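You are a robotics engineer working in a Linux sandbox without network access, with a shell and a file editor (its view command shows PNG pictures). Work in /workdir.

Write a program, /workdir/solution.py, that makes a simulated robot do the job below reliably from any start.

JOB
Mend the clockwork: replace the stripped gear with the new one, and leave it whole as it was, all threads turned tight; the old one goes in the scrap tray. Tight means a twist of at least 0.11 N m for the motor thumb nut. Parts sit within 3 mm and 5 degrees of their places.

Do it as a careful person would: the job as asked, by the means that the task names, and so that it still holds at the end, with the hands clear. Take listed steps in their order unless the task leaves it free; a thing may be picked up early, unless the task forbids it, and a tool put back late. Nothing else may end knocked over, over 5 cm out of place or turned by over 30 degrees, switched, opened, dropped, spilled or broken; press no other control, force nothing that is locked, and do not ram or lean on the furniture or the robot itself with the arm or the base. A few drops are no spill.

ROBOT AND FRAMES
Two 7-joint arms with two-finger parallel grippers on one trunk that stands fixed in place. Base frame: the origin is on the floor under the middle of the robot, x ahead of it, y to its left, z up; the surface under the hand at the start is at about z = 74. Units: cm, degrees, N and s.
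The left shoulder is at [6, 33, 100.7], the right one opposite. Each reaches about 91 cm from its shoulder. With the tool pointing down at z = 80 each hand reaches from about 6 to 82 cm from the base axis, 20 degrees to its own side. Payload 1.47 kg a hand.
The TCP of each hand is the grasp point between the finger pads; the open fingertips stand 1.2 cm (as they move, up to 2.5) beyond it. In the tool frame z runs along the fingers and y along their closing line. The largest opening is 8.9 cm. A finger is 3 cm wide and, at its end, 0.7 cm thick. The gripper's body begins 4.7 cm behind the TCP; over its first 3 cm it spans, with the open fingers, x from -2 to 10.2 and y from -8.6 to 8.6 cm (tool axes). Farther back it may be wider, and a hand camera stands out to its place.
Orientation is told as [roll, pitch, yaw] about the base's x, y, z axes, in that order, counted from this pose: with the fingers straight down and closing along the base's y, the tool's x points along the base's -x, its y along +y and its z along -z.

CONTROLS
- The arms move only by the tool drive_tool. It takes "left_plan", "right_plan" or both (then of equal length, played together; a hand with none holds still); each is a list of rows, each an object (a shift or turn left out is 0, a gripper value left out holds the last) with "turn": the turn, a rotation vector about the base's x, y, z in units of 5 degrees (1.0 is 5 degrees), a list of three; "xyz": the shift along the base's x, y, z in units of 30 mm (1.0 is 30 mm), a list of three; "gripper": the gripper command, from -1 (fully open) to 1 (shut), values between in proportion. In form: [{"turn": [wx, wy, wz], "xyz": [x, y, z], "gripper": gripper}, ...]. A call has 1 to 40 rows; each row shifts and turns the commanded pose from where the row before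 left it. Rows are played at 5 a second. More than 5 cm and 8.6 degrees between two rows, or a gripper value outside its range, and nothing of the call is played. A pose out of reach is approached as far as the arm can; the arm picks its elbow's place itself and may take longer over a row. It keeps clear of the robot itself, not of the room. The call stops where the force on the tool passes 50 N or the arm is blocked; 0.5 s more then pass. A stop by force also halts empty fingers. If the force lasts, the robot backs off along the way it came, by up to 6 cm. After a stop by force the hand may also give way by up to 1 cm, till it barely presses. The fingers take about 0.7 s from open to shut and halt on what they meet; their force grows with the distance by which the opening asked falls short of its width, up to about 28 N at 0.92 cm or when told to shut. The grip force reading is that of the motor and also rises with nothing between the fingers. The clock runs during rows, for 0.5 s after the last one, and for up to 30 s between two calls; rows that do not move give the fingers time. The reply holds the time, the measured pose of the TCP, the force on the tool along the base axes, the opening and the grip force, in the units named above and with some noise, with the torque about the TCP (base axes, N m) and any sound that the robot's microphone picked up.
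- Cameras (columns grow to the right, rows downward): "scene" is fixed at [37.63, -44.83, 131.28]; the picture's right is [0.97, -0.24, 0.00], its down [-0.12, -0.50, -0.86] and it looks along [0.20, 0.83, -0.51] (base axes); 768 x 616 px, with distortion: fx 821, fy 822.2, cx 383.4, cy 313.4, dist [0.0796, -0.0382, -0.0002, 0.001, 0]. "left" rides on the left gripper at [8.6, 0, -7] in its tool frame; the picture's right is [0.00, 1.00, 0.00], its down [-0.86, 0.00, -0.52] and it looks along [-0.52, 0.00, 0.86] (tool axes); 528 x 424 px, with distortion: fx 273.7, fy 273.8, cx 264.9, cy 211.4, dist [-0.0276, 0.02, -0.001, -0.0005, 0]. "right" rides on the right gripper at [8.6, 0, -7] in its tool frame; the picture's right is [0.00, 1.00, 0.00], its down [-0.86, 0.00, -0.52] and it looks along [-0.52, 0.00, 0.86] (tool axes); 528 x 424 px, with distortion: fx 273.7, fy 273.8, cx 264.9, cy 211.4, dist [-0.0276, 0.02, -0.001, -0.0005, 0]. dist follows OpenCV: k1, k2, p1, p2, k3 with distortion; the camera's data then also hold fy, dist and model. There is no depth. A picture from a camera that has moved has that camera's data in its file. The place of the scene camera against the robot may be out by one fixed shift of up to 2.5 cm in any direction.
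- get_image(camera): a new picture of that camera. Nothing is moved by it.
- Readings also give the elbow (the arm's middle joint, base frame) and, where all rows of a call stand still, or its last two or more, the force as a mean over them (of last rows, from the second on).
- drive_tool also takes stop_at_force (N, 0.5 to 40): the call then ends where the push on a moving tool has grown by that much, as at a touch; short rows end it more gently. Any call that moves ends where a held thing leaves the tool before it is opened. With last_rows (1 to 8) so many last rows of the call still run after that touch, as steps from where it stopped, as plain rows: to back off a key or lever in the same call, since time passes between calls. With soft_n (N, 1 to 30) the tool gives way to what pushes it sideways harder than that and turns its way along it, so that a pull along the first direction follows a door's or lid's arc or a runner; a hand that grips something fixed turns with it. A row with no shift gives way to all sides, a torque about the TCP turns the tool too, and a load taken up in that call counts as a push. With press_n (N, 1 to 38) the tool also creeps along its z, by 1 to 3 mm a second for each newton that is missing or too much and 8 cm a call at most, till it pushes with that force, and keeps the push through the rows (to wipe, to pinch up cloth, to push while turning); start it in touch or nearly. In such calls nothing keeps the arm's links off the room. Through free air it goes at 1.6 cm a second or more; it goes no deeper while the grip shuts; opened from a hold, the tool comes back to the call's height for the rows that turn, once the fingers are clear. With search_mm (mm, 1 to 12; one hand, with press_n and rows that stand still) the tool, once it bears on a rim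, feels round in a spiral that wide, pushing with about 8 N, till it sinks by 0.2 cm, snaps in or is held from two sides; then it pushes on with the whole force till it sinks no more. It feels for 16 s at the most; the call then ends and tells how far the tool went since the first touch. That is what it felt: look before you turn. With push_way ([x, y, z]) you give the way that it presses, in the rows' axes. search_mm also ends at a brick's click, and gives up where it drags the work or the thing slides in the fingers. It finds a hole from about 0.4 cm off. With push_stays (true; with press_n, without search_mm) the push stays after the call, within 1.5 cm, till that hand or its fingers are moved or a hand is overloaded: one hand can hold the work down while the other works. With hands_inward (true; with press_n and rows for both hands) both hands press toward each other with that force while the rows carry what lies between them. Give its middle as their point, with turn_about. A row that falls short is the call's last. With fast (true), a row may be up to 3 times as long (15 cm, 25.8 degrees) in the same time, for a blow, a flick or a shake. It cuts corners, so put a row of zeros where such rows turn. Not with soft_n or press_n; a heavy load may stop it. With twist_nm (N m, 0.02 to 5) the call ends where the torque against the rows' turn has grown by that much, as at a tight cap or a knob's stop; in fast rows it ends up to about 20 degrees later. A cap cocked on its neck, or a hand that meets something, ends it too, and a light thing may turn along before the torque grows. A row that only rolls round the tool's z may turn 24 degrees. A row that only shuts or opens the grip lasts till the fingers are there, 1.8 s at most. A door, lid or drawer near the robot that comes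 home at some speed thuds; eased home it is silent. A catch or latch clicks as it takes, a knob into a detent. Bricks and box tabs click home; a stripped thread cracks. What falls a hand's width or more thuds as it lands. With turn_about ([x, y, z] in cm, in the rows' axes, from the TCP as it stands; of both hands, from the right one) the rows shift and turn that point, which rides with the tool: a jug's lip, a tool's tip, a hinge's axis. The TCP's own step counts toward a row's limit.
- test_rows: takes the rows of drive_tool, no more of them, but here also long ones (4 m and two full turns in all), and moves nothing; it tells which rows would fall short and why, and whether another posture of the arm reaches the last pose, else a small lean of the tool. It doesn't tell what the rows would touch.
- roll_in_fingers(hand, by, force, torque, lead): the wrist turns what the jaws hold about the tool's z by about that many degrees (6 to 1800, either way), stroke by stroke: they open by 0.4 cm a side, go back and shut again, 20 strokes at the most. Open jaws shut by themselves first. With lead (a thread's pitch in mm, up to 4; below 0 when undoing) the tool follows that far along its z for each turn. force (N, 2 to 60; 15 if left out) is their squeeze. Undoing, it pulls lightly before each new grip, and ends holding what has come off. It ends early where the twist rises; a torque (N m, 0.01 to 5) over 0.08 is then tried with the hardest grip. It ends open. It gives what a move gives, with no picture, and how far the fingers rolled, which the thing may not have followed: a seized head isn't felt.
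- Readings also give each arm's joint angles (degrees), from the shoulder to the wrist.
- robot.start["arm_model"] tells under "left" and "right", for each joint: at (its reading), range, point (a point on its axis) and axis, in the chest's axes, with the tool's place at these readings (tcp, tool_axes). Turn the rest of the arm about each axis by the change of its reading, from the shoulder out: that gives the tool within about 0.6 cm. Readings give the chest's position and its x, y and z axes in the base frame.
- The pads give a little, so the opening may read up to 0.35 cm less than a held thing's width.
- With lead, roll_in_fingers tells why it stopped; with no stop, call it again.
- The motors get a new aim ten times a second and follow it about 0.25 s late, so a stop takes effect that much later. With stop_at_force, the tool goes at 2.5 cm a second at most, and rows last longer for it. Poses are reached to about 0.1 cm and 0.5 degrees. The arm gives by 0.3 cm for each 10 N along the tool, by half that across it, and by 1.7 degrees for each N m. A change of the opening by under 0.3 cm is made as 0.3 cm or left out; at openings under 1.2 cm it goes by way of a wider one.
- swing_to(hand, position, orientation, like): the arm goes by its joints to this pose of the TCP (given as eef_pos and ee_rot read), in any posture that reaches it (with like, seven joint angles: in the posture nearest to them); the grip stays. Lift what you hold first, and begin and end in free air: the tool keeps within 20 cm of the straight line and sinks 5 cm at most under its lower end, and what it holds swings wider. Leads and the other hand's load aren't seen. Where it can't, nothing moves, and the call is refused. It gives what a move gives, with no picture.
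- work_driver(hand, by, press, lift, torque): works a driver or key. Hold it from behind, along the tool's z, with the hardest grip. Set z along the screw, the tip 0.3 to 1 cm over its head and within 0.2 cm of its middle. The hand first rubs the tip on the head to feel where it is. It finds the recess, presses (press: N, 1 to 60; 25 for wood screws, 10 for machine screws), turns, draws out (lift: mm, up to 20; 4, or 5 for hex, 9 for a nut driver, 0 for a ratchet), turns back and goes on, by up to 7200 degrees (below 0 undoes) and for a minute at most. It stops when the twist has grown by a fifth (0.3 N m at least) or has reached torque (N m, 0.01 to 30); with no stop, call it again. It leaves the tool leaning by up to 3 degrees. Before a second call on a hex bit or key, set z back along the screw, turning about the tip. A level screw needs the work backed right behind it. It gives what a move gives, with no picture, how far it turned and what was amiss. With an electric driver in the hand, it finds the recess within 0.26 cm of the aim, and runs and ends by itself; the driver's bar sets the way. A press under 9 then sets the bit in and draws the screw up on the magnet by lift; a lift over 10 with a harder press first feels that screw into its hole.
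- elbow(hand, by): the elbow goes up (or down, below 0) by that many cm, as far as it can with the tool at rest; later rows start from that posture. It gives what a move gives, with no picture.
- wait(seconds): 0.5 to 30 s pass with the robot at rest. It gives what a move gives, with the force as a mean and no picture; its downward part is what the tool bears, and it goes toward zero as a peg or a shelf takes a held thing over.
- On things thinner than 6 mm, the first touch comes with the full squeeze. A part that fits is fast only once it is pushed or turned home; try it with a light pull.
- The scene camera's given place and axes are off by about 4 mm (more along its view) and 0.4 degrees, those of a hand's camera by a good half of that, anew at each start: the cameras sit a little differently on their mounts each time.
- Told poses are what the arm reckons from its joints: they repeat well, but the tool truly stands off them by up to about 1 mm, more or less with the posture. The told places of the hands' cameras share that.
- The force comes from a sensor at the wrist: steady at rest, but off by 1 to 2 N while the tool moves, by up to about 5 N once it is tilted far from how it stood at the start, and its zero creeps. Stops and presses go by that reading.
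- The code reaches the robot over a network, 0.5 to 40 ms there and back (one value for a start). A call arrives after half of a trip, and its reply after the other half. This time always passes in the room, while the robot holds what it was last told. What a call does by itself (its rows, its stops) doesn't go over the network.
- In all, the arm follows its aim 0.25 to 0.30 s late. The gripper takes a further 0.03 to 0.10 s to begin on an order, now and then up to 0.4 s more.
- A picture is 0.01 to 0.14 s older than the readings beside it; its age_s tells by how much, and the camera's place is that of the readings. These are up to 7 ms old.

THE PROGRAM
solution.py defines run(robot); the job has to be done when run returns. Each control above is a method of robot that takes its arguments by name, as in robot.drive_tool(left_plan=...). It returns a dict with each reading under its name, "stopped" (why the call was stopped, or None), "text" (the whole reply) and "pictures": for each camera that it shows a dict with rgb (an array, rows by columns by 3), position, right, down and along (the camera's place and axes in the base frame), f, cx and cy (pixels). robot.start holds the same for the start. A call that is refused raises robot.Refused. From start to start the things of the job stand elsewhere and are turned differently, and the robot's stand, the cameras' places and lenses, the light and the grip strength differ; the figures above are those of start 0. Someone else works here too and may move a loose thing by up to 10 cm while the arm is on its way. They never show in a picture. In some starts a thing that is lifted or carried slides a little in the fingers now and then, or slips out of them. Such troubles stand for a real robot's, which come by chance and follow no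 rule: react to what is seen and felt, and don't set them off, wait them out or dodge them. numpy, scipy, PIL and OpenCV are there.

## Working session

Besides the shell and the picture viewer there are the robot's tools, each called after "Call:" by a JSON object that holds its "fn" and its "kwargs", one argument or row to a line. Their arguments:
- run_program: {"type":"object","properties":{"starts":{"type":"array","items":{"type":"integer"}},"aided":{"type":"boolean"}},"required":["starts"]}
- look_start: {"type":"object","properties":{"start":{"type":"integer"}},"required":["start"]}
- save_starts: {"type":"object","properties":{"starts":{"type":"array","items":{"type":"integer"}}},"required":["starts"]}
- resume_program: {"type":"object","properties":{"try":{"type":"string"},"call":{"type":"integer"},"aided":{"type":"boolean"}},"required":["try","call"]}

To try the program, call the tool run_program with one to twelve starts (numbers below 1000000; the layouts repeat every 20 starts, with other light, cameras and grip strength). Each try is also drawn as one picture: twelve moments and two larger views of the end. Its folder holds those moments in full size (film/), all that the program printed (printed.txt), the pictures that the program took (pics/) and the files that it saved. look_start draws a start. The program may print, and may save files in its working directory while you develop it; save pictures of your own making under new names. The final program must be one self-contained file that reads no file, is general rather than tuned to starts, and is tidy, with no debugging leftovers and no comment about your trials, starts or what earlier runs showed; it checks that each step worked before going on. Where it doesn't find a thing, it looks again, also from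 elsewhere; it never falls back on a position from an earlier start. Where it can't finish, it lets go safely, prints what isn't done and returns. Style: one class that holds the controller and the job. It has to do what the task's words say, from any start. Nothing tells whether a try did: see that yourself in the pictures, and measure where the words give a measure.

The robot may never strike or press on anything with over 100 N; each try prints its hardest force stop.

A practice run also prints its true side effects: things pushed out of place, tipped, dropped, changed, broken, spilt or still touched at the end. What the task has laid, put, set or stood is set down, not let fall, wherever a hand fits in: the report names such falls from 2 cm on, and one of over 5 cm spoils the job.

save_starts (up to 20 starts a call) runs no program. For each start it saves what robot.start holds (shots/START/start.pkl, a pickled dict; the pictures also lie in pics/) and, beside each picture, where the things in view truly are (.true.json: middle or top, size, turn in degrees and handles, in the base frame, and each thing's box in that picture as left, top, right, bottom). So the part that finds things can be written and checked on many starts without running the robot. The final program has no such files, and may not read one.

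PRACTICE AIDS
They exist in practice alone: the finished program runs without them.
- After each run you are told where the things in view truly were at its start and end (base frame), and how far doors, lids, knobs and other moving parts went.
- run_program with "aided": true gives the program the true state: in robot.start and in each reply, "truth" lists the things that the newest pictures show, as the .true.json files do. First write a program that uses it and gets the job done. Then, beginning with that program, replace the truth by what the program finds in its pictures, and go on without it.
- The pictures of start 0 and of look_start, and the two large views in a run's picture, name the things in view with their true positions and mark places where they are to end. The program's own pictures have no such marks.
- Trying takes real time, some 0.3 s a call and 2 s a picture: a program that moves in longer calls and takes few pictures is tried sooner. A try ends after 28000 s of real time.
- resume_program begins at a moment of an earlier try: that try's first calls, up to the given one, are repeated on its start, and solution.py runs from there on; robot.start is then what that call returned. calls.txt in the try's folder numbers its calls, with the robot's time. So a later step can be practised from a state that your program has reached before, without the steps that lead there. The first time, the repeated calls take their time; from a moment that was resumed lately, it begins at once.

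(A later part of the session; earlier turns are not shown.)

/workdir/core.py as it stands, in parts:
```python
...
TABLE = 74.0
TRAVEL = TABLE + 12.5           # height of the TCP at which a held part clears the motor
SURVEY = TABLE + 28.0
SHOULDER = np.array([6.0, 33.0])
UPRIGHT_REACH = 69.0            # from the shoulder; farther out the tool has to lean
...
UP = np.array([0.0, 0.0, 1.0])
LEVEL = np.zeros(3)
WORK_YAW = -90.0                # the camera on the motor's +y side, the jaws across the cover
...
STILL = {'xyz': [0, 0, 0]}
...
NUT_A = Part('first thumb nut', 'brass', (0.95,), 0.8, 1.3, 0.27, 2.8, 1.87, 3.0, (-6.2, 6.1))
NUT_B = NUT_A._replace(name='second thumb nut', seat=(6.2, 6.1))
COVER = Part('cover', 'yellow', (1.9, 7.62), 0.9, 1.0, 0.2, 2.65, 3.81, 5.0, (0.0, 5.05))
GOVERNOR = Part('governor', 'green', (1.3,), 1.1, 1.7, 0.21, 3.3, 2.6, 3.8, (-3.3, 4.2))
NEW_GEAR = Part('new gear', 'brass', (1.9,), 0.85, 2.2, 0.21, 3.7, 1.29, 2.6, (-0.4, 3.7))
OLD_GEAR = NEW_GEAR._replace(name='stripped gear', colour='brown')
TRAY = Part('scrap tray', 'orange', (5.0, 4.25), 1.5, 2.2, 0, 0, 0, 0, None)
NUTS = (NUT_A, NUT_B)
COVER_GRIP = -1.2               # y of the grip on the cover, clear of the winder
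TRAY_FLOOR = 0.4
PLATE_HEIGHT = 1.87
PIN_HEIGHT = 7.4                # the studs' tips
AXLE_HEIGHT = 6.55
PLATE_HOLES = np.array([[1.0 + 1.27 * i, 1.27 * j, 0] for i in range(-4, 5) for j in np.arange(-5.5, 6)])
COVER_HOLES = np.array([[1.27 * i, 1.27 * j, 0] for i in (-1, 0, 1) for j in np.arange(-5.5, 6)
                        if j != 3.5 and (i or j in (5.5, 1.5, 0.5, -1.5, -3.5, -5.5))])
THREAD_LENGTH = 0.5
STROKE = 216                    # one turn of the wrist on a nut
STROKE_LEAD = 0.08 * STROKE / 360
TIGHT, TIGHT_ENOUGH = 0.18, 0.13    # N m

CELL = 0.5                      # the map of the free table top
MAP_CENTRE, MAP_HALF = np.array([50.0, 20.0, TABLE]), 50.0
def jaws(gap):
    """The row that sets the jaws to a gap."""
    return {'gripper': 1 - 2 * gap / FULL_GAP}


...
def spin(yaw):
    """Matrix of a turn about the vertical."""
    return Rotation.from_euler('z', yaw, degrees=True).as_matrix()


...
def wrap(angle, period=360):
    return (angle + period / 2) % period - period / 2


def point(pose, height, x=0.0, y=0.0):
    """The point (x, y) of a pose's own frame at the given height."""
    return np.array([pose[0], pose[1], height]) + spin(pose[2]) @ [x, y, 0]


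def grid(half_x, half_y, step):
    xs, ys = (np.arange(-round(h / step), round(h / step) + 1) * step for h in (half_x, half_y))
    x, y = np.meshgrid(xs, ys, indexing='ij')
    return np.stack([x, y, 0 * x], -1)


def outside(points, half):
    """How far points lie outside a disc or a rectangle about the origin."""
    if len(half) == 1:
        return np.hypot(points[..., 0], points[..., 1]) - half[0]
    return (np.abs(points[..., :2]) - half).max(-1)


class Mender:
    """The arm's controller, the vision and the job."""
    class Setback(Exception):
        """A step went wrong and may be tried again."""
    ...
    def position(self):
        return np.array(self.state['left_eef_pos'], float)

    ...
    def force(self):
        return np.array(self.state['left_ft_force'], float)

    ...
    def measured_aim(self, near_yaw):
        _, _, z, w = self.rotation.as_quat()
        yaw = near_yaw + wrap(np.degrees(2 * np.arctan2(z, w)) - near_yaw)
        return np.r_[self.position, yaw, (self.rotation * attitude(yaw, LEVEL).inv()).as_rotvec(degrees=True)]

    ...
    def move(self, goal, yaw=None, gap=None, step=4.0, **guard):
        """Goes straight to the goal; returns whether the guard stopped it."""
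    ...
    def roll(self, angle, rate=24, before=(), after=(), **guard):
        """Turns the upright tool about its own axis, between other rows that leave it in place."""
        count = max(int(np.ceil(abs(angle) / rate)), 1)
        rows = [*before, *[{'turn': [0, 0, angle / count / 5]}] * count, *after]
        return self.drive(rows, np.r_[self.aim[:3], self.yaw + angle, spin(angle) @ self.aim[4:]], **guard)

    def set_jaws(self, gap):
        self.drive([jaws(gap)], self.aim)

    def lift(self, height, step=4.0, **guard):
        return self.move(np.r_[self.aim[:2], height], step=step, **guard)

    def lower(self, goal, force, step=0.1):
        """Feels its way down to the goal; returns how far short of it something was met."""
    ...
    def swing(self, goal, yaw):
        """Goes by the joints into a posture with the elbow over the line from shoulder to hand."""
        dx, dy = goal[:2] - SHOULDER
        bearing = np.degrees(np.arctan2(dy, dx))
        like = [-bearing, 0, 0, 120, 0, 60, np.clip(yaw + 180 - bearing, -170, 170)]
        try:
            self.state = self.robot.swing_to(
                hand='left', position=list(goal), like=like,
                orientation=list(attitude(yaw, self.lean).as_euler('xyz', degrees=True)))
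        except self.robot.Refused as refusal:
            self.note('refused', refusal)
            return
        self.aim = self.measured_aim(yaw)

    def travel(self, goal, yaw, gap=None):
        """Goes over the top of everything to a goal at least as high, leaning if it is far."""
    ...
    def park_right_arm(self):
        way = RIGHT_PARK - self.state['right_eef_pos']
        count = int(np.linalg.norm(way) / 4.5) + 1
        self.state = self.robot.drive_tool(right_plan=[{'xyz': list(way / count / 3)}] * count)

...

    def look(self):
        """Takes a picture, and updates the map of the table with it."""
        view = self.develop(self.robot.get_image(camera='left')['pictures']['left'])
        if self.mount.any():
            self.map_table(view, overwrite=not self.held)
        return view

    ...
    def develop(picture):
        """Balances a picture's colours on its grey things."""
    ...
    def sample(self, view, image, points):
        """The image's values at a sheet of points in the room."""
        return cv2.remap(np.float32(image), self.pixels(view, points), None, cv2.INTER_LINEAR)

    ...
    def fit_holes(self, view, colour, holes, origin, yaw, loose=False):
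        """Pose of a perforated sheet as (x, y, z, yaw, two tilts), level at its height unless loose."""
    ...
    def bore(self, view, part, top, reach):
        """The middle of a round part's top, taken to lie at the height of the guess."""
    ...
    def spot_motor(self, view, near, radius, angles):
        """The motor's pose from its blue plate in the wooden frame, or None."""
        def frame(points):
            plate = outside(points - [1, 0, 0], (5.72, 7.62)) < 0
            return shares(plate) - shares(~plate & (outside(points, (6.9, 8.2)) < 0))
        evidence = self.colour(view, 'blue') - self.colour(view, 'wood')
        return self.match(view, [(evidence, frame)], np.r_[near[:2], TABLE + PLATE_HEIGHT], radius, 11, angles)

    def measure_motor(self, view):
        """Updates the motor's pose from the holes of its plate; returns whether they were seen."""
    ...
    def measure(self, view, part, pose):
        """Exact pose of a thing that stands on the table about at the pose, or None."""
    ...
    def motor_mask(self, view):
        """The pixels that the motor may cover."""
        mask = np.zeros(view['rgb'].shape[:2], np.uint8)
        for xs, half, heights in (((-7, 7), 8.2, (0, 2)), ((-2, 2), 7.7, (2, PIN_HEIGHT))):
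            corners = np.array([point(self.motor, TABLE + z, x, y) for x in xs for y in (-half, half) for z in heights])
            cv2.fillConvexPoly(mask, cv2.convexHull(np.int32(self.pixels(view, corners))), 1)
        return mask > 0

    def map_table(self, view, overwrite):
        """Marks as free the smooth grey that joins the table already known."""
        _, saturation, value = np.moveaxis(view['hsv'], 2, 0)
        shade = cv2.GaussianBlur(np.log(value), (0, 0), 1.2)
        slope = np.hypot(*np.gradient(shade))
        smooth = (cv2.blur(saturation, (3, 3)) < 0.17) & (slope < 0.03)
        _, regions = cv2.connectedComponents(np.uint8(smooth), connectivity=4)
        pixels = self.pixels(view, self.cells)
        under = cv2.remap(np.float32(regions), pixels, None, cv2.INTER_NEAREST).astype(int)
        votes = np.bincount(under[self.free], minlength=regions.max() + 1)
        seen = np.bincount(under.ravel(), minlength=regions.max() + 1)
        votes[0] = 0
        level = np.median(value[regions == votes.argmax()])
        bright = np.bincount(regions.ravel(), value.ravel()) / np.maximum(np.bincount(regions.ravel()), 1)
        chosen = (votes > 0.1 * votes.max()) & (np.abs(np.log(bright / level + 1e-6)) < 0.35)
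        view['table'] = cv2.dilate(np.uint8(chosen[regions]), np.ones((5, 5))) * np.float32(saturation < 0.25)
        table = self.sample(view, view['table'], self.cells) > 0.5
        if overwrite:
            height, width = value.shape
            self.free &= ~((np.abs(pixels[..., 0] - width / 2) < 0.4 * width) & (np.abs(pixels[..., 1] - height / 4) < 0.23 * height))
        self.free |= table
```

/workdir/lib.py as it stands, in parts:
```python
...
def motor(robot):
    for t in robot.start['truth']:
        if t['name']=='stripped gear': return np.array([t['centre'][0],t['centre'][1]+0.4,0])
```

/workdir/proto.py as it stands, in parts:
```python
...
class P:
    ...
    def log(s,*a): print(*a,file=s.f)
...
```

View /workdir/v/a.png

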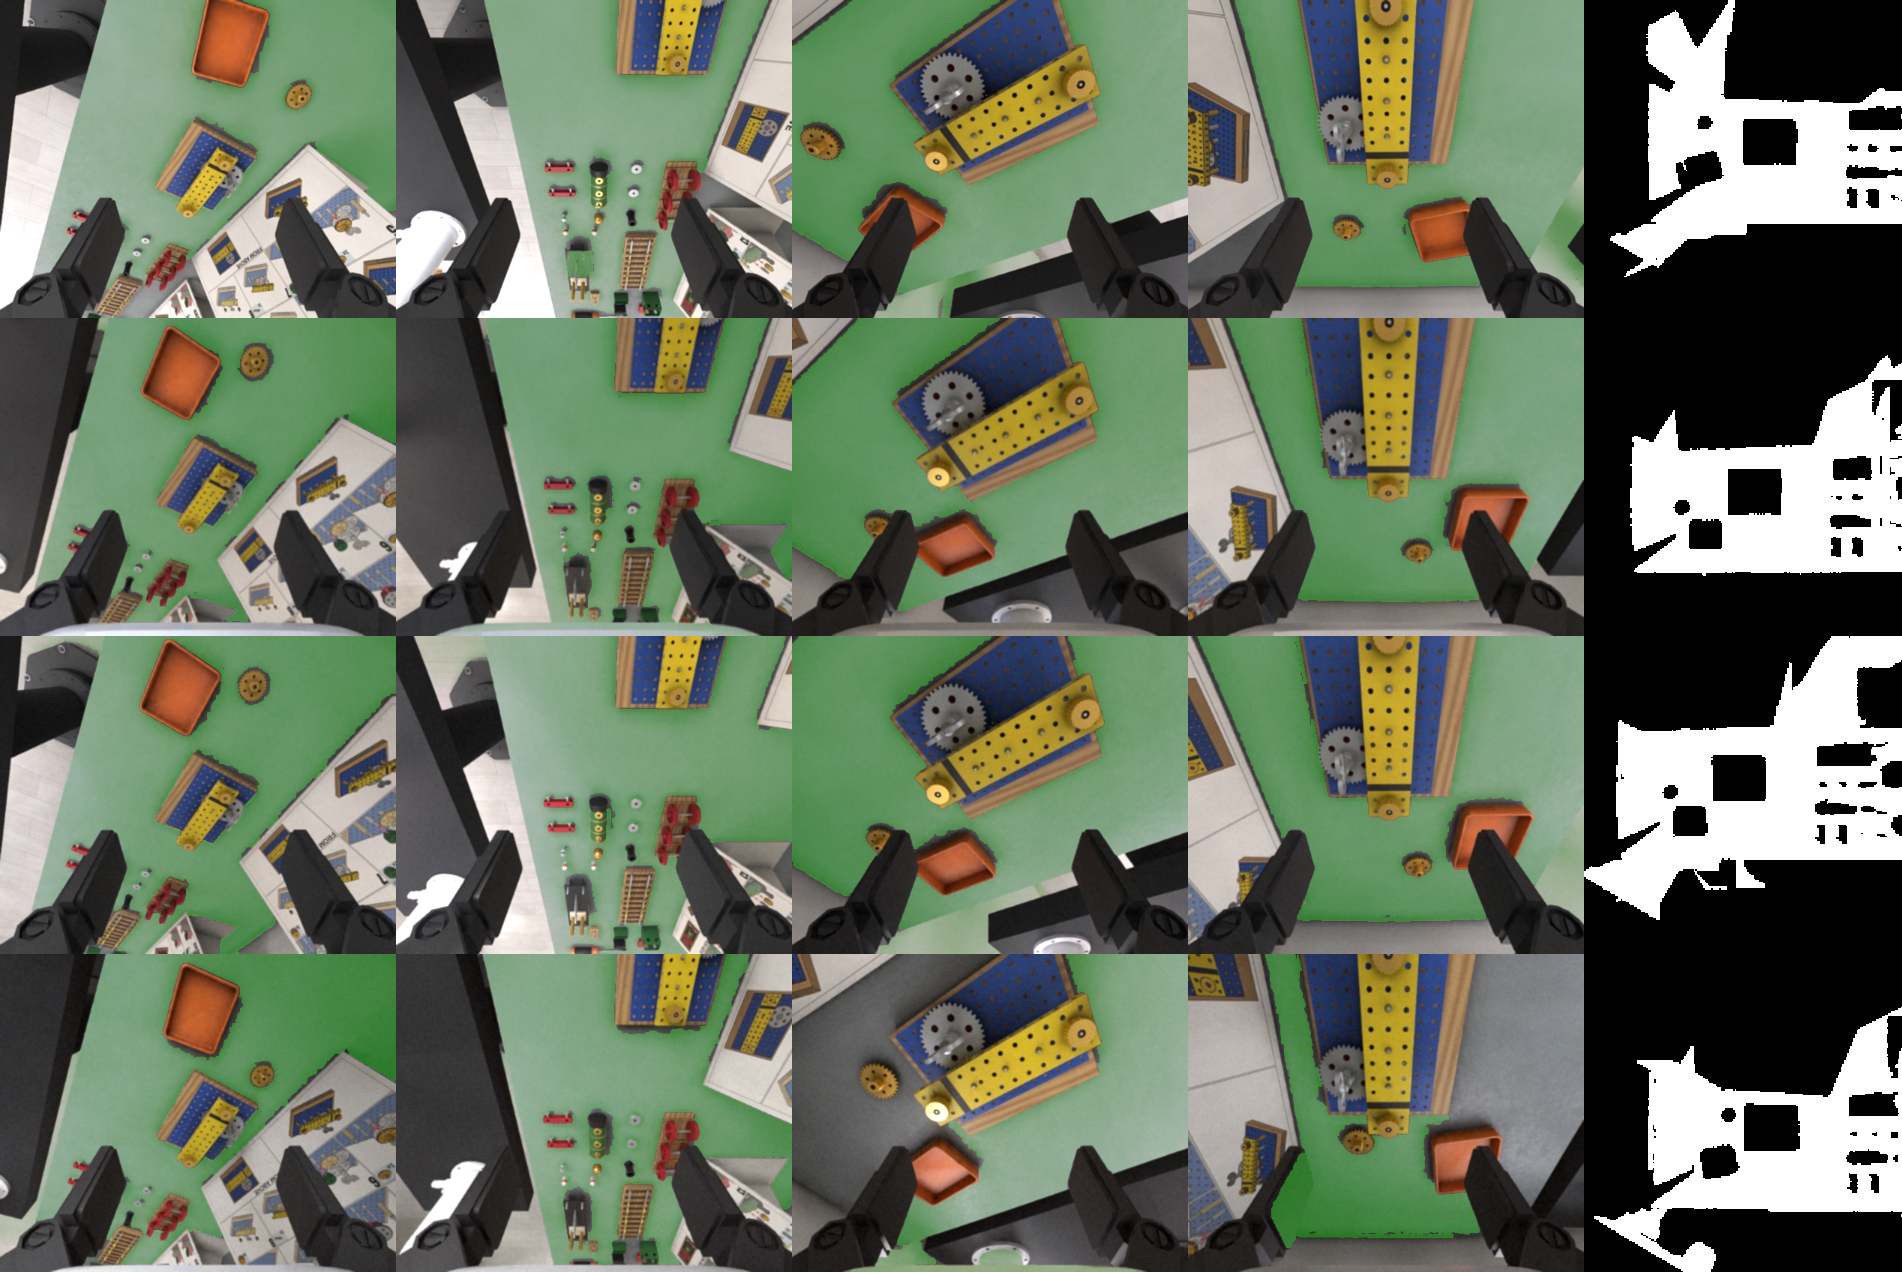

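```bash
cd /workdir; python3 - <<'E'
src=open('core.py').read()
src=src[:src.index('    def map_table(')]
src+='''    def hand_mask(self, view):
        """The pixels that the fingers, and what they hold, may cover."""
        rows, columns = np.indices(view['rgb'].shape[:2])
        aside, below = np.abs(columns - view['cx']) / view['f'], (rows - view['cy']) / view['f'] - 0.06
        inner = 0.04 * self.gap
        fingers = (below > 0) & (aside < inner + 0.1 + 1.3 * below) & ((aside > inner - 0.045) | bool(self.held))
        return fingers | (below > 0.6)

    def map_table(self, view, overwrite):
        """Marks as free the smooth grey that joins the table already known."""
        _, saturation, value = np.moveaxis(view['hsv'], 2, 0)
        slope = np.hypot(*np.gradient(cv2.GaussianBlur(np.log(value), (0, 0), 1.2)))
        hand = self.hand_mask(view)
        smooth = (cv2.blur(saturation, (3, 3)) < 0.17) & (slope < 0.025) & ~hand
        count, regions = cv2.connectedComponents(np.uint8(smooth), connectivity=4)
        pixels = self.pixels(view, self.cells)
        under = cv2.remap(np.float32(regions), pixels, None, cv2.INTER_NEAREST).astype(int)
        votes, sizes = (np.bincount(labels, minlength=count) for labels in (under[self.free], under.ravel()))
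        votes[0] = 0
        chosen = (votes > 0.5 * votes.max()) | (votes > 0.5 * sizes + 20)
        view['table'] = cv2.dilate(np.uint8(chosen[regions]), np.ones((5, 5))) * np.float32(saturation < 0.25)
        if overwrite:
            steep = np.linalg.norm(self.cells - view['position'], axis=2) < 1.25 * (view['position'][2] - TABLE)
            self.free &= ~(steep & (self.sample(view, ~hand & ~self.motor_mask(view), self.cells) > 0.99))
        self.free |= self.sample(view, view['table'], self.cells) > 0.5

    def beyond(self, pose, half):
        """How far each cell of the map lies outside an outline at the pose."""
        return outside((self.cells - point(pose, TABLE)) @ spin(pose[2]), half)

    def relief(self, part):
        """Rough heights of what stands on the table but the part; a wide unknown thing counts as tall."""
        unknown = ~self.free
        known = [(self.motor, (7, 8.2), 2.0), (np.r_[point(self.motor, 0, 2)[:2], self.motor[2]], (4, 7.7), 8.3)]
        known += [(pose, other.half, other.top * (other != part)) for other, pose in self.places.items()]
        heights = np.zeros(unknown.shape, np.float32)
        for pose, half, height in known:
            distance = self.beyond(pose, half)
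            unknown &= distance > 1.2
            heights = np.maximum(heights, height * (distance < 0.3))
        depth = CELL * cv2.distanceTransform(np.uint8(unknown), cv2.DIST_L2, 3)
        heights = np.maximum(heights, np.minimum(unknown * (1 + 4 * depth), 25))
        return cv2.dilate(np.float32(heights), cv2.getStructuringElement(cv2.MORPH_ELLIPSE, (7, 7)))

    @staticmethod
    def crowding(relief, part, spots, yaw):
        """How much the hand, down at a part with its TCP over each of the spots, would run into things."""
        jaw = part.opening / 2
        shape = [(x, side * y, z) for side in (-1, 1) for x in (-1.5, 0, 1.5)
                 for y, z in ((0, -2.5), (jaw + 0.7, -2.5), (jaw + 1.5, 0), (jaw + 3, 2.5), (jaw + 5, 4.7))]
        shape += [(x, y, 4.7) for x in (-10.2, -7.5, -5) for y in (-2.5, 0, 2.5)]
        if part == COVER:
            shape += [(x - COVER_GRIP, y, -part.grasp) for x in np.linspace(-7.6, 7.6, 9) for y in (-1.9, 1.9)]
        shape = np.array(shape) @ spin(yaw).T
        cells = np.round((spots[:, None, :2] + shape[:, :2] - MAP_CENTRE[:2] + MAP_HALF) / CELL).astype(int)
        cells = np.clip(cells, 0, len(relief) - 1)
        return np.maximum(relief[cells[..., 0], cells[..., 1]] - part.grasp - shape[:, 2], 0).sum(1)

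    def roomy_yaw(self, part, pose):
        """The yaw at which the hand has most room to take a thing at the pose."""
        middle = bearing(pose) - 180
        yaws = pose[2] + WORK_YAW + np.arange(-540, 540, 180 if part == COVER else 15)
        yaws = yaws[np.abs(yaws - middle) < 160]
        relief = self.relief(part)
        return min(yaws, key=lambda yaw: self.crowding(relief, part, self.grasp_point(part, pose)[None], yaw)[0]
                   + 0.002 * abs(yaw - self.work_yaw()))

    def parking_place(self, part, shunned=()):
        """A free place on the table for a part, if possible in front of the motor."""
        wish = point(self.motor, TABLE, -12, 2 * part.seat[0])
        spots = np.round(wish) + grid(30, 30, 1).reshape(-1, 3)
        reach = np.linalg.norm(spots[:, :2] - SHOULDER, axis=1)
        spots = spots[(reach > 25) & (reach < UPRIGHT_REACH - 3)]
        cost = 20 * self.crowding(self.relief(part), part, spots, self.work_yaw()) + np.linalg.norm(spots - wish, axis=1)
        for other in shunned:
            cost += 100 * (np.linalg.norm(spots - other, axis=1) < 6)
        return spots[cost.argmin()]

    # ---------------------------------------------------------- finding things

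    def work_yaw(self):
        """The yaw at which the jaws close across the motor's row of axles."""
        return wrap(self.motor[2] + WORK_YAW + 130, 180) - 130

    @staticmethod
    def grasp_point(part, pose, foot=TABLE):
        return point(pose, foot + part.grasp, 0, COVER_GRIP * (part == COVER))

    def seat(self, part):
        """The part's pose on the motor and the height of its foot."""
        return np.r_[point(self.motor, 0, 0, part.seat[0])[:2], self.motor[2]], TABLE + part.seat[1]

    def find_motor(self):
        for x, y in OVERLOOKS:
            goal = np.array([x, y, SURVEY])
            self.swing(goal, WORK_YAW)
            self.move(goal, WORK_YAW)
            view = self.look()
            score, pose = self.spot_motor(view, goal, 30, range(-180, 180, 6))
            self.note('motor', round(score, 2), pose)
            if score > 0.6:
                self.motor = pose
                return view
        raise self.Setback('the motor was not found')

    def calibrate(self):
        """Looks at the motor from all round, and works out how the camera sits on the hand."""
        views, sightings = [], []
        for x, y, yaw in CALIBRATION_POSES:
            self.travel(self.motor_point(x, y, TRAVEL + 2), yaw)
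            views.append(self.look())
            if self.measure_motor(views[-1]):
                for colour, holes, height in (('blue', PLATE_HOLES, PLATE_HEIGHT),
                                              ('yellow', COVER_HOLES, COVER.seat[1] + COVER.top)):
                    found, rays = self.holes(views[-1], colour, point(self.motor, TABLE + height), self.motor[2],
                                             holes, 0.2, 0.35)
                    sightings.append((views[-1], found + (TABLE + height) * UP, rays))

        def errors(x):
            misses = [self.misses(view, point(x[6:], 0) + found @ spin(x[8]).T, rays, x[:6]).ravel()
                      for view, found, rays in sightings]
            return np.concatenate(misses + [0.8 * x[:6]])
        if len(sightings) < 2 * len(CALIBRATION_POSES) - 2:
            raise self.Setback('the motor was not seen from all sides')
        solution = least_squares(errors, np.r_[np.zeros(6), self.motor], loss='soft_l1', f_scale=0.1)
        self.note('calibration', solution.x.round(3), np.std(solution.fun).round(3))
        if np.std(solution.fun) > 0.08:
            raise self.Setback('the views of the motor disagree')
        self.mount, self.motor = solution.x[:6], solution.x[6:]
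        return views

    def motor_point(self, x, y, height):
        """A point beside the motor, by the base's axes."""
        return np.array([self.motor[0] + x, self.motor[1] + y, height])

    def survey(self):
        """Finds the motor, calibrates the camera, maps the table and spots the tray and the new gear."""
        views = [self.find_motor()] + self.calibrate()
        self.free = np.abs(self.beyond(self.motor, (7, 8.2)) - 2) < 0.6
        for view in views[::-1]:
            self.map_table(view, overwrite=False)
        for x, y, yaw in LOOKOUTS[:2]:
            self.travel(self.motor_point(x, y, SURVEY), yaw)
            views.append(self.look(overwrite=False))
        for part in (TRAY, NEW_GEAR):
            for view in views[::-1]:
                pose = self.spot(view, part, self.motor, 40)
                if pose is not None:
                    self.places[part] = pose
                    break

    def find(self, part):
        """Hovers over a thing on the table and returns its exact pose; searches if it is not where it was."""
        shunned = []
        for lookout in (None, *LOOKOUTS):
            pose = self.places.get(part)
            if lookout is not None:
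                self.travel(self.motor_point(*lookout[:2], SURVEY), lookout[2])
                pose = self.spot(self.look(overwrite=False), part, self.motor, 40, shunned=shunned)
            for _ in range(4):
                if pose is None:
                    break
                self.places[part] = pose
                carried = self.held or part
                yaw = self.roomy_yaw(carried, pose)
                self.travel(np.r_[self.grasp_point(part, pose)[:2], TRAVEL], yaw, None if self.held else part.opening)
                view = self.look()
                seen = self.spot(view, part, pose, 14, shunned=shunned)
                exact = None if seen is None else self.measure(view, part, seen)
                if seen is not None and np.linalg.norm(seen[:2] - pose[:2]) < 2.5:
                    if exact is not None:
                        self.places[part] = exact
                        return exact
                    shunned.append(seen)
                    break
                pose = seen if exact is None else exact
        raise self.Setback(f'the {part.name} was not found')

    def approach(self, part, yaw=None, gap=None):
        """Hovers over a part's seat with the motor freshly measured; returns the picture."""
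        for _ in range(4):
            goal = np.r_[self.grasp_point(part, self.seat(part)[0])[:2], TRAVEL]
            self.travel(goal, self.work_yaw() if yaw is None else yaw, gap)
            view = self.look()
            if not self.measure_motor(view):
                self.motor = self.spot_motor(self.find_motor(), self.motor, 2, self.motor[2] + np.arange(-6, 7, 2))[1]
            elif np.linalg.norm(self.grasp_point(part, self.seat(part)[0])[:2] - goal[:2]) < 1:
                return view
        raise self.Setback('the motor could not be measured')

    def seated(self, view, part):
        """Whether the picture shows the part in its seat."""
        pose, foot = self.seat(part)
        top = point(pose, foot + part.top)
        if part == COVER:
            fit = self.fit_holes(view, part.colour, COVER_HOLES, top, pose[2], loose=True)
            self.note('cover fit', None if fit is None else (fit - np.r_[top, pose[2], 0, 0]).round(2))
            return fit is not None and np.all(np.abs(fit - np.r_[top, pose[2], 0, 0]) < [0.2, 0.2, 0.2, 2, 1.5, 1.5])
        seen = self.spot(view, part, pose, 1, foot)
        return seen is not None and np.linalg.norm(seen[:2] - pose[:2]) < 0.35

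    def in_hand(self, view):
        """The held part's pose and the height of its foot, or None if it does not sit as it was gripped."""
        part, yaw = self.held, self.yaw + self.grip_spot[3]
        top = self.position + spin(self.yaw) @ self.grip_spot[:3]
        if part == COVER:
            fit = self.fit_holes(view, part.colour, COVER_HOLES, top, yaw, loose=True)
            self.note('in hand', None if fit is None else (fit - np.r_[top, yaw, 0, 0]).round(2))
            if fit is None or np.abs(fit[4:]).max() > 1.5 or abs(fit[2] - top[2]) > 0.25:
                return None
            return fit[[0, 1, 3]], fit[2] - part.top
        seen = self.bore(view, part, top, 0.3)
        self.note('in hand', None if seen is None else (seen - top).round(2))
        if seen is None or np.linalg.norm(seen - top) > 0.13:
            return None
        return np.r_[seen[:2], self.motor[2]], top[2] - part.top

    # ---------------------------------------------------------- handling parts

    def grasp(self, part, pose, foot):
        """Comes down round a part and shuts the jaws on it."""
        goal = self.grasp_point(part, pose, foot)
        self.move(np.r_[goal[:2], min(self.aim[2], foot + part.top + 3.4)], gap=part.opening)
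        if self.lower(goal, 6, step=0.25) > 0.2:
            raise self.Setback(f'the fingers met something on their way to the {part.name}')
        self.close_on(part)
        spot = (point(pose, foot + part.top) - self.position) @ spin(self.yaw)
        self.grip_spot = np.array([spot[0], 0, spot[2], WORK_YAW + wrap(pose[2] - self.yaw - WORK_YAW, 180) * 0 + 0])
        self.grip_spot[3] = 90 * np.sign(wrap(pose[2] - self.yaw))

    def close_on(self, part):
        self.set_jaws(0)
        if abs(self.gap - part.width) > 0.25:
            raise self.Setback(f'the jaws shut to {self.gap} cm on the {part.name}')
        self.held = part
        self.places.pop(part, None)

    def let_go(self):
        """Opens the jaws and draws back; returns the part that they held."""
        part, self.held = self.held, None
        self.set_jaws(part.opening)
        self.lift(self.aim[2] + 2, step=1)
        self.lift(TRAVEL)
        return part

    def lift_off(self, part):
        """Draws a part straight up off its axle or studs."""
        if not self.seated(self.approach(part, gap=part.opening), part):
            raise self.Setback(f'the {part.name} is not seen in its seat')
        pose, foot = self.seat(part)
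        self.grasp(part, pose, foot)
        clear = TABLE + (PIN_HEIGHT if part == COVER else AXLE_HEIGHT) + part.grasp + 0.4
        self.draw_up(clear)

    def draw_up(self, height):
        """Lifts the held part slowly, and puts it back if it drags the motor along."""
        start, rest = self.aim[2], self.force[2]
        for goal in (start + 0.3, start + 0.8, height):
            self.lift(max(goal, self.aim[2]), step=0.3)
            if rest - self.force[2] > 2.0:
                self.lift(start, step=0.3)
                return False
        return True

    def stroke_yaws(self):
        """The yaws between which the wrist works a nut, the lower one first."""
        middle = bearing(self.aim) - 180
        return middle - STROKE / 2, middle + STROKE / 2

    def regrip(self, yaw, height):
        """Lets go of a nut on its thread and takes it again at another yaw."""
        nut, self.held = self.held, None
        rise = {'xyz': [0, 0, (height - self.aim[2]) / 3]}
        self.aim[2] = height
        self.roll(yaw - self.yaw, before=[jaws(nut.width + 0.75)], after=[rise, STILL])
        self.close_on(nut)

    def unscrew(self, nut):
        """Turns a nut off its stud and lifts it."""
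        self.travel(np.r_[self.seat(nut)[0][:2], TRAVEL], self.yaw)
        low, high = self.stroke_yaws()
        if not self.seated(self.approach(nut, low, nut.opening), nut):
            raise self.Setback(f'the {nut.name} is not seen on its stud')
        pose, foot = self.seat(nut)
        self.grasp(nut, pose, foot)
        for stroke in range(1, 19):
            self.roll(high - low)
            height = foot + nut.grasp + min(stroke * STROKE_LEAD, THREAD_LENGTH)
            if stroke * STROKE_LEAD > THREAD_LENGTH and self.draw_up(TABLE + PIN_HEIGHT + nut.grasp + 0.4):
                return
            self.regrip(low, height)
        self.let_go()
        raise self.Setback(f'the {nut.name} does not come off')

    def pick_up(self, part):
        """Takes a part from the table with the tool upright; one out of reach is first brought nearer."""
        for _ in range(2):
            pose = self.find(part)
            self.move(np.r_[self.grasp_point(part, pose)[:2], TRAVEL], self.roomy_yaw(part, pose))
            self.grasp(part, pose, TABLE)
            self.lift(self.aim[2] + 1.5, step=0.5)
            if np.linalg.norm(self.lean) < 0.5:
                return
            self.lay_down(keep_lean=True)
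        raise self.Setback(f'the {part.name} stays out of reach')

    def set_down(self, spot, floor):
        """Lowers the held part at a spot till it stands on the floor; returns whether it does."""
        height = floor + self.held.grasp
        self.move(np.r_[spot[:2], height + 1.3])
        short = self.lower(np.r_[spot[:2], height - 0.4], 3)
        self.note('set down', round(short, 2))
        return 0 < short < 1.3

    def lay_down(self, keep_lean=False):
        """Stands the held part on a free place of the table."""
        part, lean, tried = self.held, self.lean, []
        for _ in range(4):
            spot = self.parking_place(part, tried)
            yaw = self.yaw if keep_lean else self.work_yaw()
            self.lift(TRAVEL)
            self.lean = lean if keep_lean else LEVEL
            self.move(np.r_[spot[:2], TRAVEL], yaw)
            if self.set_down(spot, TABLE):
                top = self.position + spin(yaw) @ self.grip_spot[:3]
                self.places[part] = np.r_[top[:2], wrap(yaw + self.grip_spot[3])]
                self.let_go()
                return
            tried.append(spot)
        raise self.Setback(f'no place was found for the {part.name}')

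    def scrap(self):
        """Stands the held gear in the tray."""
        tray = self.find(TRAY)
        if not self.set_down(tray, TABLE + TRAY_FLOOR):
            raise self.Setback('the floor of the tray was not felt')
        self.let_go()

    def offer(self):
        """Lowers the held part over its axle or studs; returns how far short of its seat it stays."""
        part = self.held
        yaw = self.work_yaw()
        if part == COVER:
            yaw = wrap(self.motor[2] - self.grip_spot[3] + 200) - 200
        self.approach(part, yaw)
        tips = TABLE + (AXLE_HEIGHT if part in (GOVERNOR, NEW_GEAR) else PIN_HEIGHT)
        hover = tips + part.grasp + 0.5
        self.move(np.r_[self.grasp_point(part, self.seat(part)[0])[:2], hover], yaw)
        view = self.look()
        found = self.in_hand(view)
        if found is None:
            self.lay_down()
            raise self.Setback(f'the {part.name} has shifted in the fingers')
        if not self.measure_motor(view):
            raise self.Setback('the motor could not be measured')
        (pose, foot), (seat, seat_foot) = found, self.seat(part)
        turn = wrap(seat[2] - pose[2])
        goal = point(seat, seat_foot) + spin(turn) @ (self.position - point(pose, foot))
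        self.move(np.r_[goal[:2], hover - 0.3], self.yaw + turn)
        self.note('offer', part.name, goal.round(2), (self.position - goal).round(2), round(turn, 2))
        depth = THREAD_LENGTH - 0.1 if part in NUTS else -0.15
        short = self.lower(goal + depth * UP, 4)
        self.note('short', round(short, 2), self.force)
        return self.position[2] - goal[2]

    def fit(self):
        """Puts the held part into its seat and lets go of it."""
        part = self.held
        if self.offer() > 0.2:
            self.lift(TRAVEL, step=0.5)
            raise self.Setback(f'the {part.name} does not go into its seat')
        self.let_go()
        view = self.look()
        if not (self.measure_motor(view) and self.seated(view, part)):
            raise self.Setback(f'the {part.name} is not seen in its seat')

    def run_down(self):
        """Turns the held nut down its thread till it bears on the cover."""
        nut = self.held
        low, high = self.stroke_yaws()
        seated_height = self.seat(nut)[1] + nut.grasp
        turned = 0
        while turned < 10 * 360:
            start = self.yaw
            rate = 24 if turned < 5 * 360 else 12
            stopped = self.roll(low - start, rate, twist_nm=0.09)
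            turned += start - self.yaw
            if stopped:
                twists = [self.twist]
                for _ in range(2):
                    self.roll(-4)
                    twists.append(self.twist)
                self.note('stop at', round(turned), twists)
                if max(twists) > 0.07:
                    return turned
            if self.yaw < low + 15:
                self.regrip(high, seated_height + max(THREAD_LENGTH - turned / STROKE * STROKE_LEAD, 0))
        raise self.Setback(f'the {nut.name} does not take its thread')

    def tighten(self):
        """Turns the held nut on in small steps till it is tight."""
        nut, most, motor_yaw = self.held, 0.0, self.motor[2]
        self.regrip(self.stroke_yaws()[1], self.seat(nut)[1] + nut.grasp)
        for step in range(1, 55):
            self.roll(-4)
            most = max(most, self.twist)
            if most >= TIGHT:
                break
            if step % 6 == 0 and self.measure_motor(self.look()) and abs(self.motor[2] - motor_yaw) > 5:
                break
        self.note('tight', most, step)
        self.let_go()
        if most < TIGHT_ENOUGH:
            raise self.Setback(f'the {nut.name} took only {most} N m')

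    def screw_on(self):
        """Sets the held nut on its stud and turns it tight."""
        nut = self.held
        if self.offer() > THREAD_LENGTH + 0.25:
            self.lift(TRAVEL, step=0.5)
            raise self.Setback(f'the {nut.name} does not go over its stud')
        self.run_down()
        self.tighten()

    # ------------------------------------------------------------------ the job

    def take(self, part, from_motor):
        if self.held == part:
            return
        if from_motor and part not in self.places:
            self.unscrew(part) if part in NUTS else self.lift_off(part)
        else:
            self.pick_up(part)

    def remove(self, part):
        self.take(part, from_motor=True)
        self.scrap() if part == OLD_GEAR else self.lay_down()

    def refit(self, part):
        self.take(part, from_motor=False)
        self.screw_on() if part in NUTS else self.fit()

    def back_off(self):
        """Brings the hand up out of the work after a setback."""
        if not self.held and self.gap < 2.6:
            self.set_jaws(2.6)
        self.lift(max(TRAVEL, self.aim[2]), step=1)

    def attempt(self, step, *arguments):
        for tries_left in range(4, -1, -1):
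            try:
                return step(*arguments)
            except self.Setback as setback:
                print(setback)
                self.note('SETBACK', setback)
                if not tries_left:
                    raise
                self.back_off()

    def run(self):
        self.park_right_arm()
        try:
            self.attempt(self.survey)
            for part in (*NUTS, COVER, GOVERNOR, OLD_GEAR):
                self.attempt(self.remove, part)
            for part in (NEW_GEAR, GOVERNOR, COVER, *NUTS):
                self.attempt(self.refit, part)
            print('done')
        except self.Setback as setback:
            print('not done:', setback)
        self.lift(TRAVEL + 8)


def run(robot):
    Mender(robot).run()
'''
src=src.replace('''    def look(self):
        """Takes a picture, and updates the map of the table with it."""''','''    def look(self, overwrite=True):
        """Takes a picture, and updates the map of the table with it."""''').replace("overwrite=not self.held)","overwrite and not self.held)")
src=src.replace('''        dx, dy = goal[:2] - SHOULDER
        bearing = np.degrees(np.arctan2(dy, dx))
        like = [-bearing, 0, 0, 120, 0, 60, np.clip(yaw + 180 - bearing, -170, 170)]''','''        like = [-bearing(goal), 0, 0, 120, 0, 60, float(np.clip(yaw + 180 - bearing(goal), -170, 170))]''')
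src=src.replace('''def point(pose''','''def bearing(place):
    """The direction from the shoulder to a place."""
    return float(np.degrees(np.arctan2(place[1] - SHOULDER[1], place[0] - SHOULDER[0])))


def point(pose''')
src=src.replace('''CELL = 0.5 ''','''# Where the TCP goes to look: for the motor (x, y), and from the motor on (x, y, yaw).
OVERLOOKS = ((45, 18), (45, -2), (58, 22), (32, 24))
CALIBRATION_POSES = ((3, 5, -90), (-4, -6, -90), (-2, 0, -180), (3, -5, -270), (-4, 6, -270))
LOOKOUTS = ((-7, 17, -270), (-7, -2, -270), (-7, -6, -90), (-18, 10, -315), (0, 20, -240), (-16, -10, -60),
            (0, -12, -120), (-7, 14, -90))

CELL = 0.5 ''')
src=src.replace("""        self.grip_spot = np.array([spot[0], 0, spot[2], WORK_YAW + wrap(pose[2] - self.yaw - WORK_YAW, 180) * 0 + 0])
        self.grip_spot[3] = 90 * np.sign(wrap(pose[2] - self.yaw))
""","""        self.grip_spot = np.array([spot[0], 0, spot[2], 90 if wrap(pose[2] - self.yaw) > 0 else -90])
""")
open('core.py','w').write(src)
E
cat > dev/tail.py <<'E'


import pickle as _pk, traceback as _tb, inspect as _in
class _Proxy:
    def __init__(s, r): s.r = r; s.start = r.start; s.Refused = r.Refused; s.n = 0; s.k = 0; s.f = open('log.txt', 'w', buffering=1); s.m = None
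    def who(s): return '/'.join([f.function for f in _in.stack(0)[2:9] if f.function not in ('drive', 'look', 'attempt', 'run', 'call', '<module>')][:3])
    def __getattr__(s, name):
        def call(**k):
            o = getattr(s.r, name)(**k); s.k += 1
            if name == 'get_image':
                s.n += 1; m = s.m
                d = dict(o, state={a: b for a, b in m.state.items() if a not in ('pictures', 'truth')}, mount=m.mount, motor=m.motor, held=m.held and m.held.name, aim=m.aim.copy(), free=np.packbits(m.free), places={p.name: v for p, v in m.places.items()})
                _pk.dump(d, open('%03d_%s.pkl' % (s.n, s.who().replace('/', '-')), 'wb'))
                print('#%d PIC %d %s' % (s.k, s.n, s.who()), file=s.f)
            else:
                print('#%d %s %.1f' % (s.k, s.who(), o['clock']), o['left_eef_pos'], o['left_ee_rot'], 'F', o['left_ft_force'], 'T', o['left_ft_torque'][2], 'g', o['left_finger_gap'], o['left_finger_force'], 'el', round(o['left_elbow'][1]), 'j7', round(o['left_joint angles'][6]), (o['stopped'] or '')[:170], o.get('heard', ''), file=s.f)
            return o
        return call
class _Dev(Mender):
    def note(s, *w): print('   >', *w, file=s.robot.f)
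def run(robot):
    np.set_printoptions(precision=3, suppress=True, linewidth=200)
    p = _Proxy(robot); m = p.m = _Dev(p)
    try: MAIN(m)
    except Exception: _tb.print_exc(file=p.f); print(_tb.format_exc()[-600:])
def MAIN(m): m.run()
E
cat > t4.py <<'E'
import pickle,glob,numpy as np,cv2,sys,time
from core import *
np.set_printoptions(precision=2,suppress=True,linewidth=200)
L=lambda f: pickle.load(open(f,'rb'))
class R: pass
M=L('mounts.pkl')
P={p.name:p for p in (NUT_A,COVER,GOVERNOR,NEW_GEAR,OLD_GEAR,TRAY)}
for st in (2,16):
    r=R(); r.start=L(f'shots/{st}/start.pkl'); m=Mender(r); m.mount=M[st]; m.note=lambda *a: print('      ',*a)
    fs=sorted(glob.glob(f'runs/008_start{st}/*.pkl'))
    m.motor=np.r_[[t['centre'] for t in L(fs[8])['truth'] if t['name']=='motor base'][0][:2],0]; m0=m.motor.copy()
    m.free=np.abs(m.beyond(m.motor,(7,8.2))-2)<0.6
    for i,f in enumerate(fs):
        o=L(f); m.state=o['state']; m.aim=m.measured_aim(-90); n=f.split('/')[-1][:-4]
        if any(k in n for k in ('low','set_','round','grip_','over_','fit_')): continue
        t=time.time(); v=m.develop(o['pictures']['left']); m.map_table(v,i>8); out=''
        if i<3:
            print(n,m.spot_motor(v,m.position,30,range(-180,180,6)),round(time.time()-t,1))
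            for p in (TRAY,NEW_GEAR): m.spot(v,p,m.motor,40)
            continue
        if 'above' not in n and n[4:]!='gear' and 'high_new' not in n and not(i>57 and 'high' in n):
            ok=m.measure_motor(v); print(n,ok,m.motor-m0,round(time.time()-t,1))
        else: print(n)
        part=[p for k,p in (('nut',NUT_A),('cover',COVER),('governor',GOVERNOR),('stripped',OLD_GEAR),('gear',NEW_GEAR)) if k in n]
        if not part: continue
        part=part[0]
        if 'held' in n or 'aim' in n:
            if part==OLD_GEAR: continue
            m.held=part; m.grip_spot=np.array([-1.2*(part==COVER),0,part.top-part.grasp,90]); m.in_hand(v); m.held=None
        elif 'above' in n or (i>49 and 'high' in n):
            if part==OLD_GEAR: part=TRAY
            s=m.spot(v,part,m.position,14)
            if s is not None: e=m.measure(v,part,s); print('       exact',e,[t['centre'] for t in o['truth'] if 'centre' in t and e is not None and np.linalg.norm(e[:2]-t['centre'][:2])<1],round(time.time()-t,1))
        elif 'high' in n or 'overnut' in n: print('       seated',m.seated(v,part if i<14 or part!=NUT_A else NUT_B))
E
python3 t4.py
```

```text
001_survey (np.float64(1.1390428715938192), array([45.07, 16.91,  0.  ])) 0.2
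       spot scrap tray 0.88 [ 32.1  32.  -90. ]
       spot new gear 0.76 [40.5 39.4  0. ]
002_survey (np.float64(0.6467948250093655), array([45.12, 16.6 ,  0.  ])) 0.2
       spot scrap tray -0.02 [45.3 23.2  0. ]
       spot new gear 0.32 [ 36.1 -23.4   0. ]
003_survey (np.float64(1.075809531402588), array([45.32, 16.86,  0.  ])) 0.2
       spot scrap tray 0.82 [ 31.7  32.  -90. ]
       spot new gear 0.83 [40.7 39.2  0. ]
004_calib True [-0.06  0.04  0.15] 0.1
005_calib True [-0.08  0.02  0.24] 0.1
006_calib True [-0.05  0.02  0.24] 0.1
007_calib True [-0.09  0.05  0.19] 0.1
008_calib True [-0.08  0.03  0.15] 0.1
009_calib True [-0.12  0.03  0.17] 0.1
010_overnut True [-0.04  0.03  0.16] 0.1
       spot first thumb nut 0.96 [45.37 10.23  0.  ]
       seated True
011_overnut2 True [-0.08  0.06  0.18] 0.1
       spot first thumb nut 0.94 [45.44 10.56  0.  ]
       seated True
012_held_nut True [-0.05 -0.02  0.16] 0.1
       in hand [0.05 0.06 0.  ]
015_above_nut
       spot first thumb nut 0.83 [28.35  6.8   0.  ]
       exact [28.34  6.66  0.  ] [[28.3, 6.7, 74.6]] 0.0
016_overnut True [-0.03  0.01  0.13] 0.1
       spot second thumb nut 0.93 [45.35 22.61  0.  ]
       seated True
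017_overnut2 True [-0.06  0.    0.17] 0.1
       spot second thumb nut 0.95 [45.42 23.    0.  ]
       seated True
018_held_nut True [-0.    0.05  0.08] 0.1
       in hand [0.07 0.05 0.  ]
021_above_nut
       spot first thumb nut 0.82 [28.46 11.63  0.  ]
       exact [28.42 11.58  0.  ] [[28.4, 11.6, 74.6]] 0.0
022_high_cover True [-0.04  0.04  0.04] 0.1
       cover fit [ 0.1   0.    0.04 -0.07  0.02 -0.04]
       seated True
026_held_cover True [-0.04  0.04  0.04] 0.1
       in hand [ 0.03  0.03  0.01  0.02 -0.12  0.06]
029_above_cover
       spot cover 0.86 [34.01 14.69  0.  ]
       exact [33.83 14.73 -0.05] [[33.8, 14.8, 74.5]] 0.3
030_open True [-0.03  0.05  0.05] 0.1
031_open True [-0.05  0.07  0.03] 0.1
032_high_governor True [-0.04  0.03  0.09] 0.1
       spot governor 0.94 [45.36 13.13  0.  ]
       seated True
036_held_governor True [-0.05  0.05  0.05] 0.1
       in hand [0.03 0.05 0.  ]
039_above_governor
       spot governor 0.87 [28.32 16.71  0.  ]
       exact [28.37 16.61  0.  ] [[28.3, 16.6, 74.9]] 0.0
040_high_stripped True [-0.03  0.02  0.02] 0.1
       spot stripped gear 0.77 [45.47 16.42  0.  ]
       seated True
044_held_stripped True [-0.07  0.05 -0.03] 0.1
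047_above_stripped
       spot scrap tray 0.54 [ 31.94  31.87 -90.  ]
       exact [ 31.94  31.87 -90.  ] [[31.8, 32.1, 75.5], [31.8, 32.0, 75.1]] 0.1
048_bare True [-0.03  0.04 -0.06] 0.1
049_bare True [-0.06  0.09 -0.02] 0.1
050_gear
051_high_new gear
       spot new gear 0.89 [40.57 39.39  0.  ]
       exact [40.46 39.25  0.  ] [[40.4, 39.2, 75.1]] 0.0
055_held_new gear False [-0.06  0.09 -0.02] 0.1
       in hand [0.02 0.02 0.  ]
056_aim_new gear True [-0.05  0.07 -0.04] 0.1
       in hand [0.05 0.06 0.  ]
058_free True [-0.05  0.05  0.01] 0.1
059_high_governor
       spot governor 0.96 [28.39 16.78  0.  ]
       exact [28.33 16.62  0.  ] [[28.3, 16.6, 74.9]] 0.0
063_held_governor True [ 0.01  0.04 -0.07] 0.1
       in hand [ 0.01 -0.15  0.  ]
064_aim_governor True [-0.09  0.06  0.01] 0.1
       in hand [-0.02 -0.16  0.  ]
066_free True [-0.06  0.04 -0.  ] 0.1
067_high_cover
       spot cover 0.9 [33.95 14.88  0.  ]
       exact [33.81 14.81 -0.04] [[33.8, 14.8, 74.5]] 0.3
071_held_cover True [-0.01  0.05 -0.03] 0.1
       in hand [ 0.05 -0.   -0.03 -0.16 -0.13  0.12]
072_aim_cover True [-0.05  0.07  0.01] 0.1
       in hand [ 0.06  0.01 -0.   -0.19 -0.01  0.02]
074_free True [-0.05  0.05  0.03] 0.1
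075_high_nut
       spot first thumb nut 0.97 [28.3   6.66  0.  ]
       exact [28.32  6.68  0.  ] [[28.3, 6.7, 74.6]] 0.0
079_held_nut False [-0.05  0.05  0.03] 0.1
       in hand [0.05 0.05 0.  ]
080_aim_nut True [-0.04  0.02  0.01] 0.1
       in hand [0.07 0.01 0.  ]
001_survey (np.float64(1.1421446973079306), array([45.11, 11.89,  0.  ])) 0.2
       spot scrap tray 0.76 [ 34.7  28.  -84. ]
       spot new gear 0.78 [49.1 25.   0. ]
002_survey (np.float64(0.6135595992192475), array([45.2 , 11.48,  0.  ])) 0.2
       spot scrap tray -0.02 [45.3 17.6  0. ]
       spot new gear 0.3 [ 36.1 -28.2   0. ]
003_survey (np.float64(1.1007284255981444), array([45.28, 11.71,  0.  ])) 0.2
       spot scrap tray 0.77 [ 34.5  27.8 -84. ]
       spot new gear 0.82 [49.5 24.8  0. ]
004_calib True [-0.12 -0.05  0.06] 0.1
005_calib True [-0.15 -0.05  0.09] 0.1
006_calib True [-0.12 -0.06  0.06] 0.1
007_calib True [-0.13 -0.05  0.05] 0.1
008_calib True [-0.14 -0.06  0.04] 0.1
009_calib True [-0.1  -0.04  0.02] 0.1
010_overnut True [-0.13 -0.06  0.08] 0.1
       spot first thumb nut 0.94 [45.28  5.14  0.  ]
       seated True
011_overnut2 True [-0.13  0.01  0.01] 0.1
       spot first thumb nut 0.92 [45.37  5.51  0.  ]
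       seated True
012_held_nut True [-0.12 -0.07  0.04] 0.1
       in hand [-0.   -0.06  0.  ]
015_above_nut
       spot first thumb nut 0.85 [28.39  1.69  0.  ]
       exact [28.34  1.63  0.  ] [[28.4, 1.7, 74.6]] 0.0
016_overnut True [-0.09 -0.1  -0.02] 0.1
       spot second thumb nut 0.92 [45.31 17.5   0.  ]
       seated True
017_overnut2 True [-0.12 -0.03  0.04] 0.1
       spot second thumb nut 0.84 [45.28 17.57  0.  ]
       seated True
018_held_nut True [-0.12 -0.05 -0.03] 0.1
       in hand [0.   0.02 0.  ]
021_above_nut
       spot first thumb nut 0.83 [28.37  6.68  0.  ]
       exact [28.35  6.62  0.  ] [[28.4, 6.7, 74.6]] 0.0
022_high_cover True [-0.12 -0.04  0.05] 0.1
       cover fit [ 0.09 -0.    0.03 -0.02  0.09 -0.34]
       seated True
026_held_cover True [-0.13 -0.02  0.02] 0.1
       in hand [-0.04 -0.1  -0.    0.04  0.48  0.06]
029_above_cover
       spot cover 0.84 [33.97  9.63  0.  ]
       exact [33.77  9.62  0.06] [[33.8, 9.7, 74.5]] 0.3
030_open True [-0.14 -0.03  0.07] 0.1
031_open True [-0.13 -0.01  0.03] 0.1
032_high_governor True [-0.13 -0.04  0.09] 0.1
       spot governor 0.94 [45.28  8.06  0.  ]
       seated True
036_held_governor True [-0.13 -0.05  0.08] 0.1
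       in hand [-0.04 -0.07  0.  ]
039_above_governor
       spot governor 0.88 [28.25 11.56  0.  ]
       exact [28.2  11.51  0.  ] [[28.3, 11.5, 74.9]] 0.0
040_high_stripped True [-0.13 -0.04  0.06] 0.1
       spot stripped gear 0.79 [45.37 11.16  0.  ]
       seated True
044_held_stripped True [-0.11 -0.05  0.08] 0.1
047_above_stripped
       spot scrap tray 0.55 [ 34.73  28.02 -78.  ]
       exact [ 34.73  28.02 -78.  ] [[34.6, 28.1, 75.5], [34.6, 28.1, 75.1]] 0.1
048_bare True [-0.09 -0.04  0.09] 0.1
049_bare True [-0.11 -0.02  0.04] 0.1
050_gear
051_high_new gear
       spot new gear 0.87 [49.34 24.84  0.  ]
       exact [49.25 24.7   0.  ] [[49.3, 24.7, 75.1]] 0.0
055_held_new gear True [-0.12 -0.1   0.13] 0.1
       in hand [-0.03 -0.07  0.  ]
056_aim_new gear True [-0.11 -0.03  0.07] 0.1
       in hand [-0.03 -0.04  0.  ]
058_free True [-0.09 -0.05  0.12] 0.1
059_high_governor
       spot governor 0.97 [28.33 11.43  0.  ]
       exact [28.27 11.51  0.  ] [[28.3, 11.5, 74.9]] 0.0
063_held_governor True [ 0.02 -0.07  0.  ] 0.1
       in hand [-0.05 -0.15  0.  ]
064_aim_governor True [-0.11 -0.04  0.1 ] 0.1
       in hand [-0.05 -0.18  0.  ]
066_free True [-0.09 -0.05  0.08] 0.1
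067_high_cover
       spot cover 0.77 [35.43  2.55  0.  ]
       exact [35.37  2.54  0.66] [[35.4, 2.5, 74.5]] 0.3
071_held_cover True [-0.08 -0.06  0.05] 0.1
       in hand None
072_aim_cover True [-0.1  -0.04  0.08] 0.1
       in hand None
074_free True [-0.1  -0.05  0.07] 0.1
075_high_nut
       spot first thumb nut 0.95 [28.32  1.54  0.  ]
       exact [28.32  1.64  0.  ] [[28.4, 1.7, 74.6]] 0.0
079_held_nut False [-0.1  -0.05  0.07] 0.1
       in hand [-0.05  0.06  0.  ]
080_aim_nut True [-0.13 -0.04  0.13] 0.1
       in hand [-0.04  0.05  0.  ]
```

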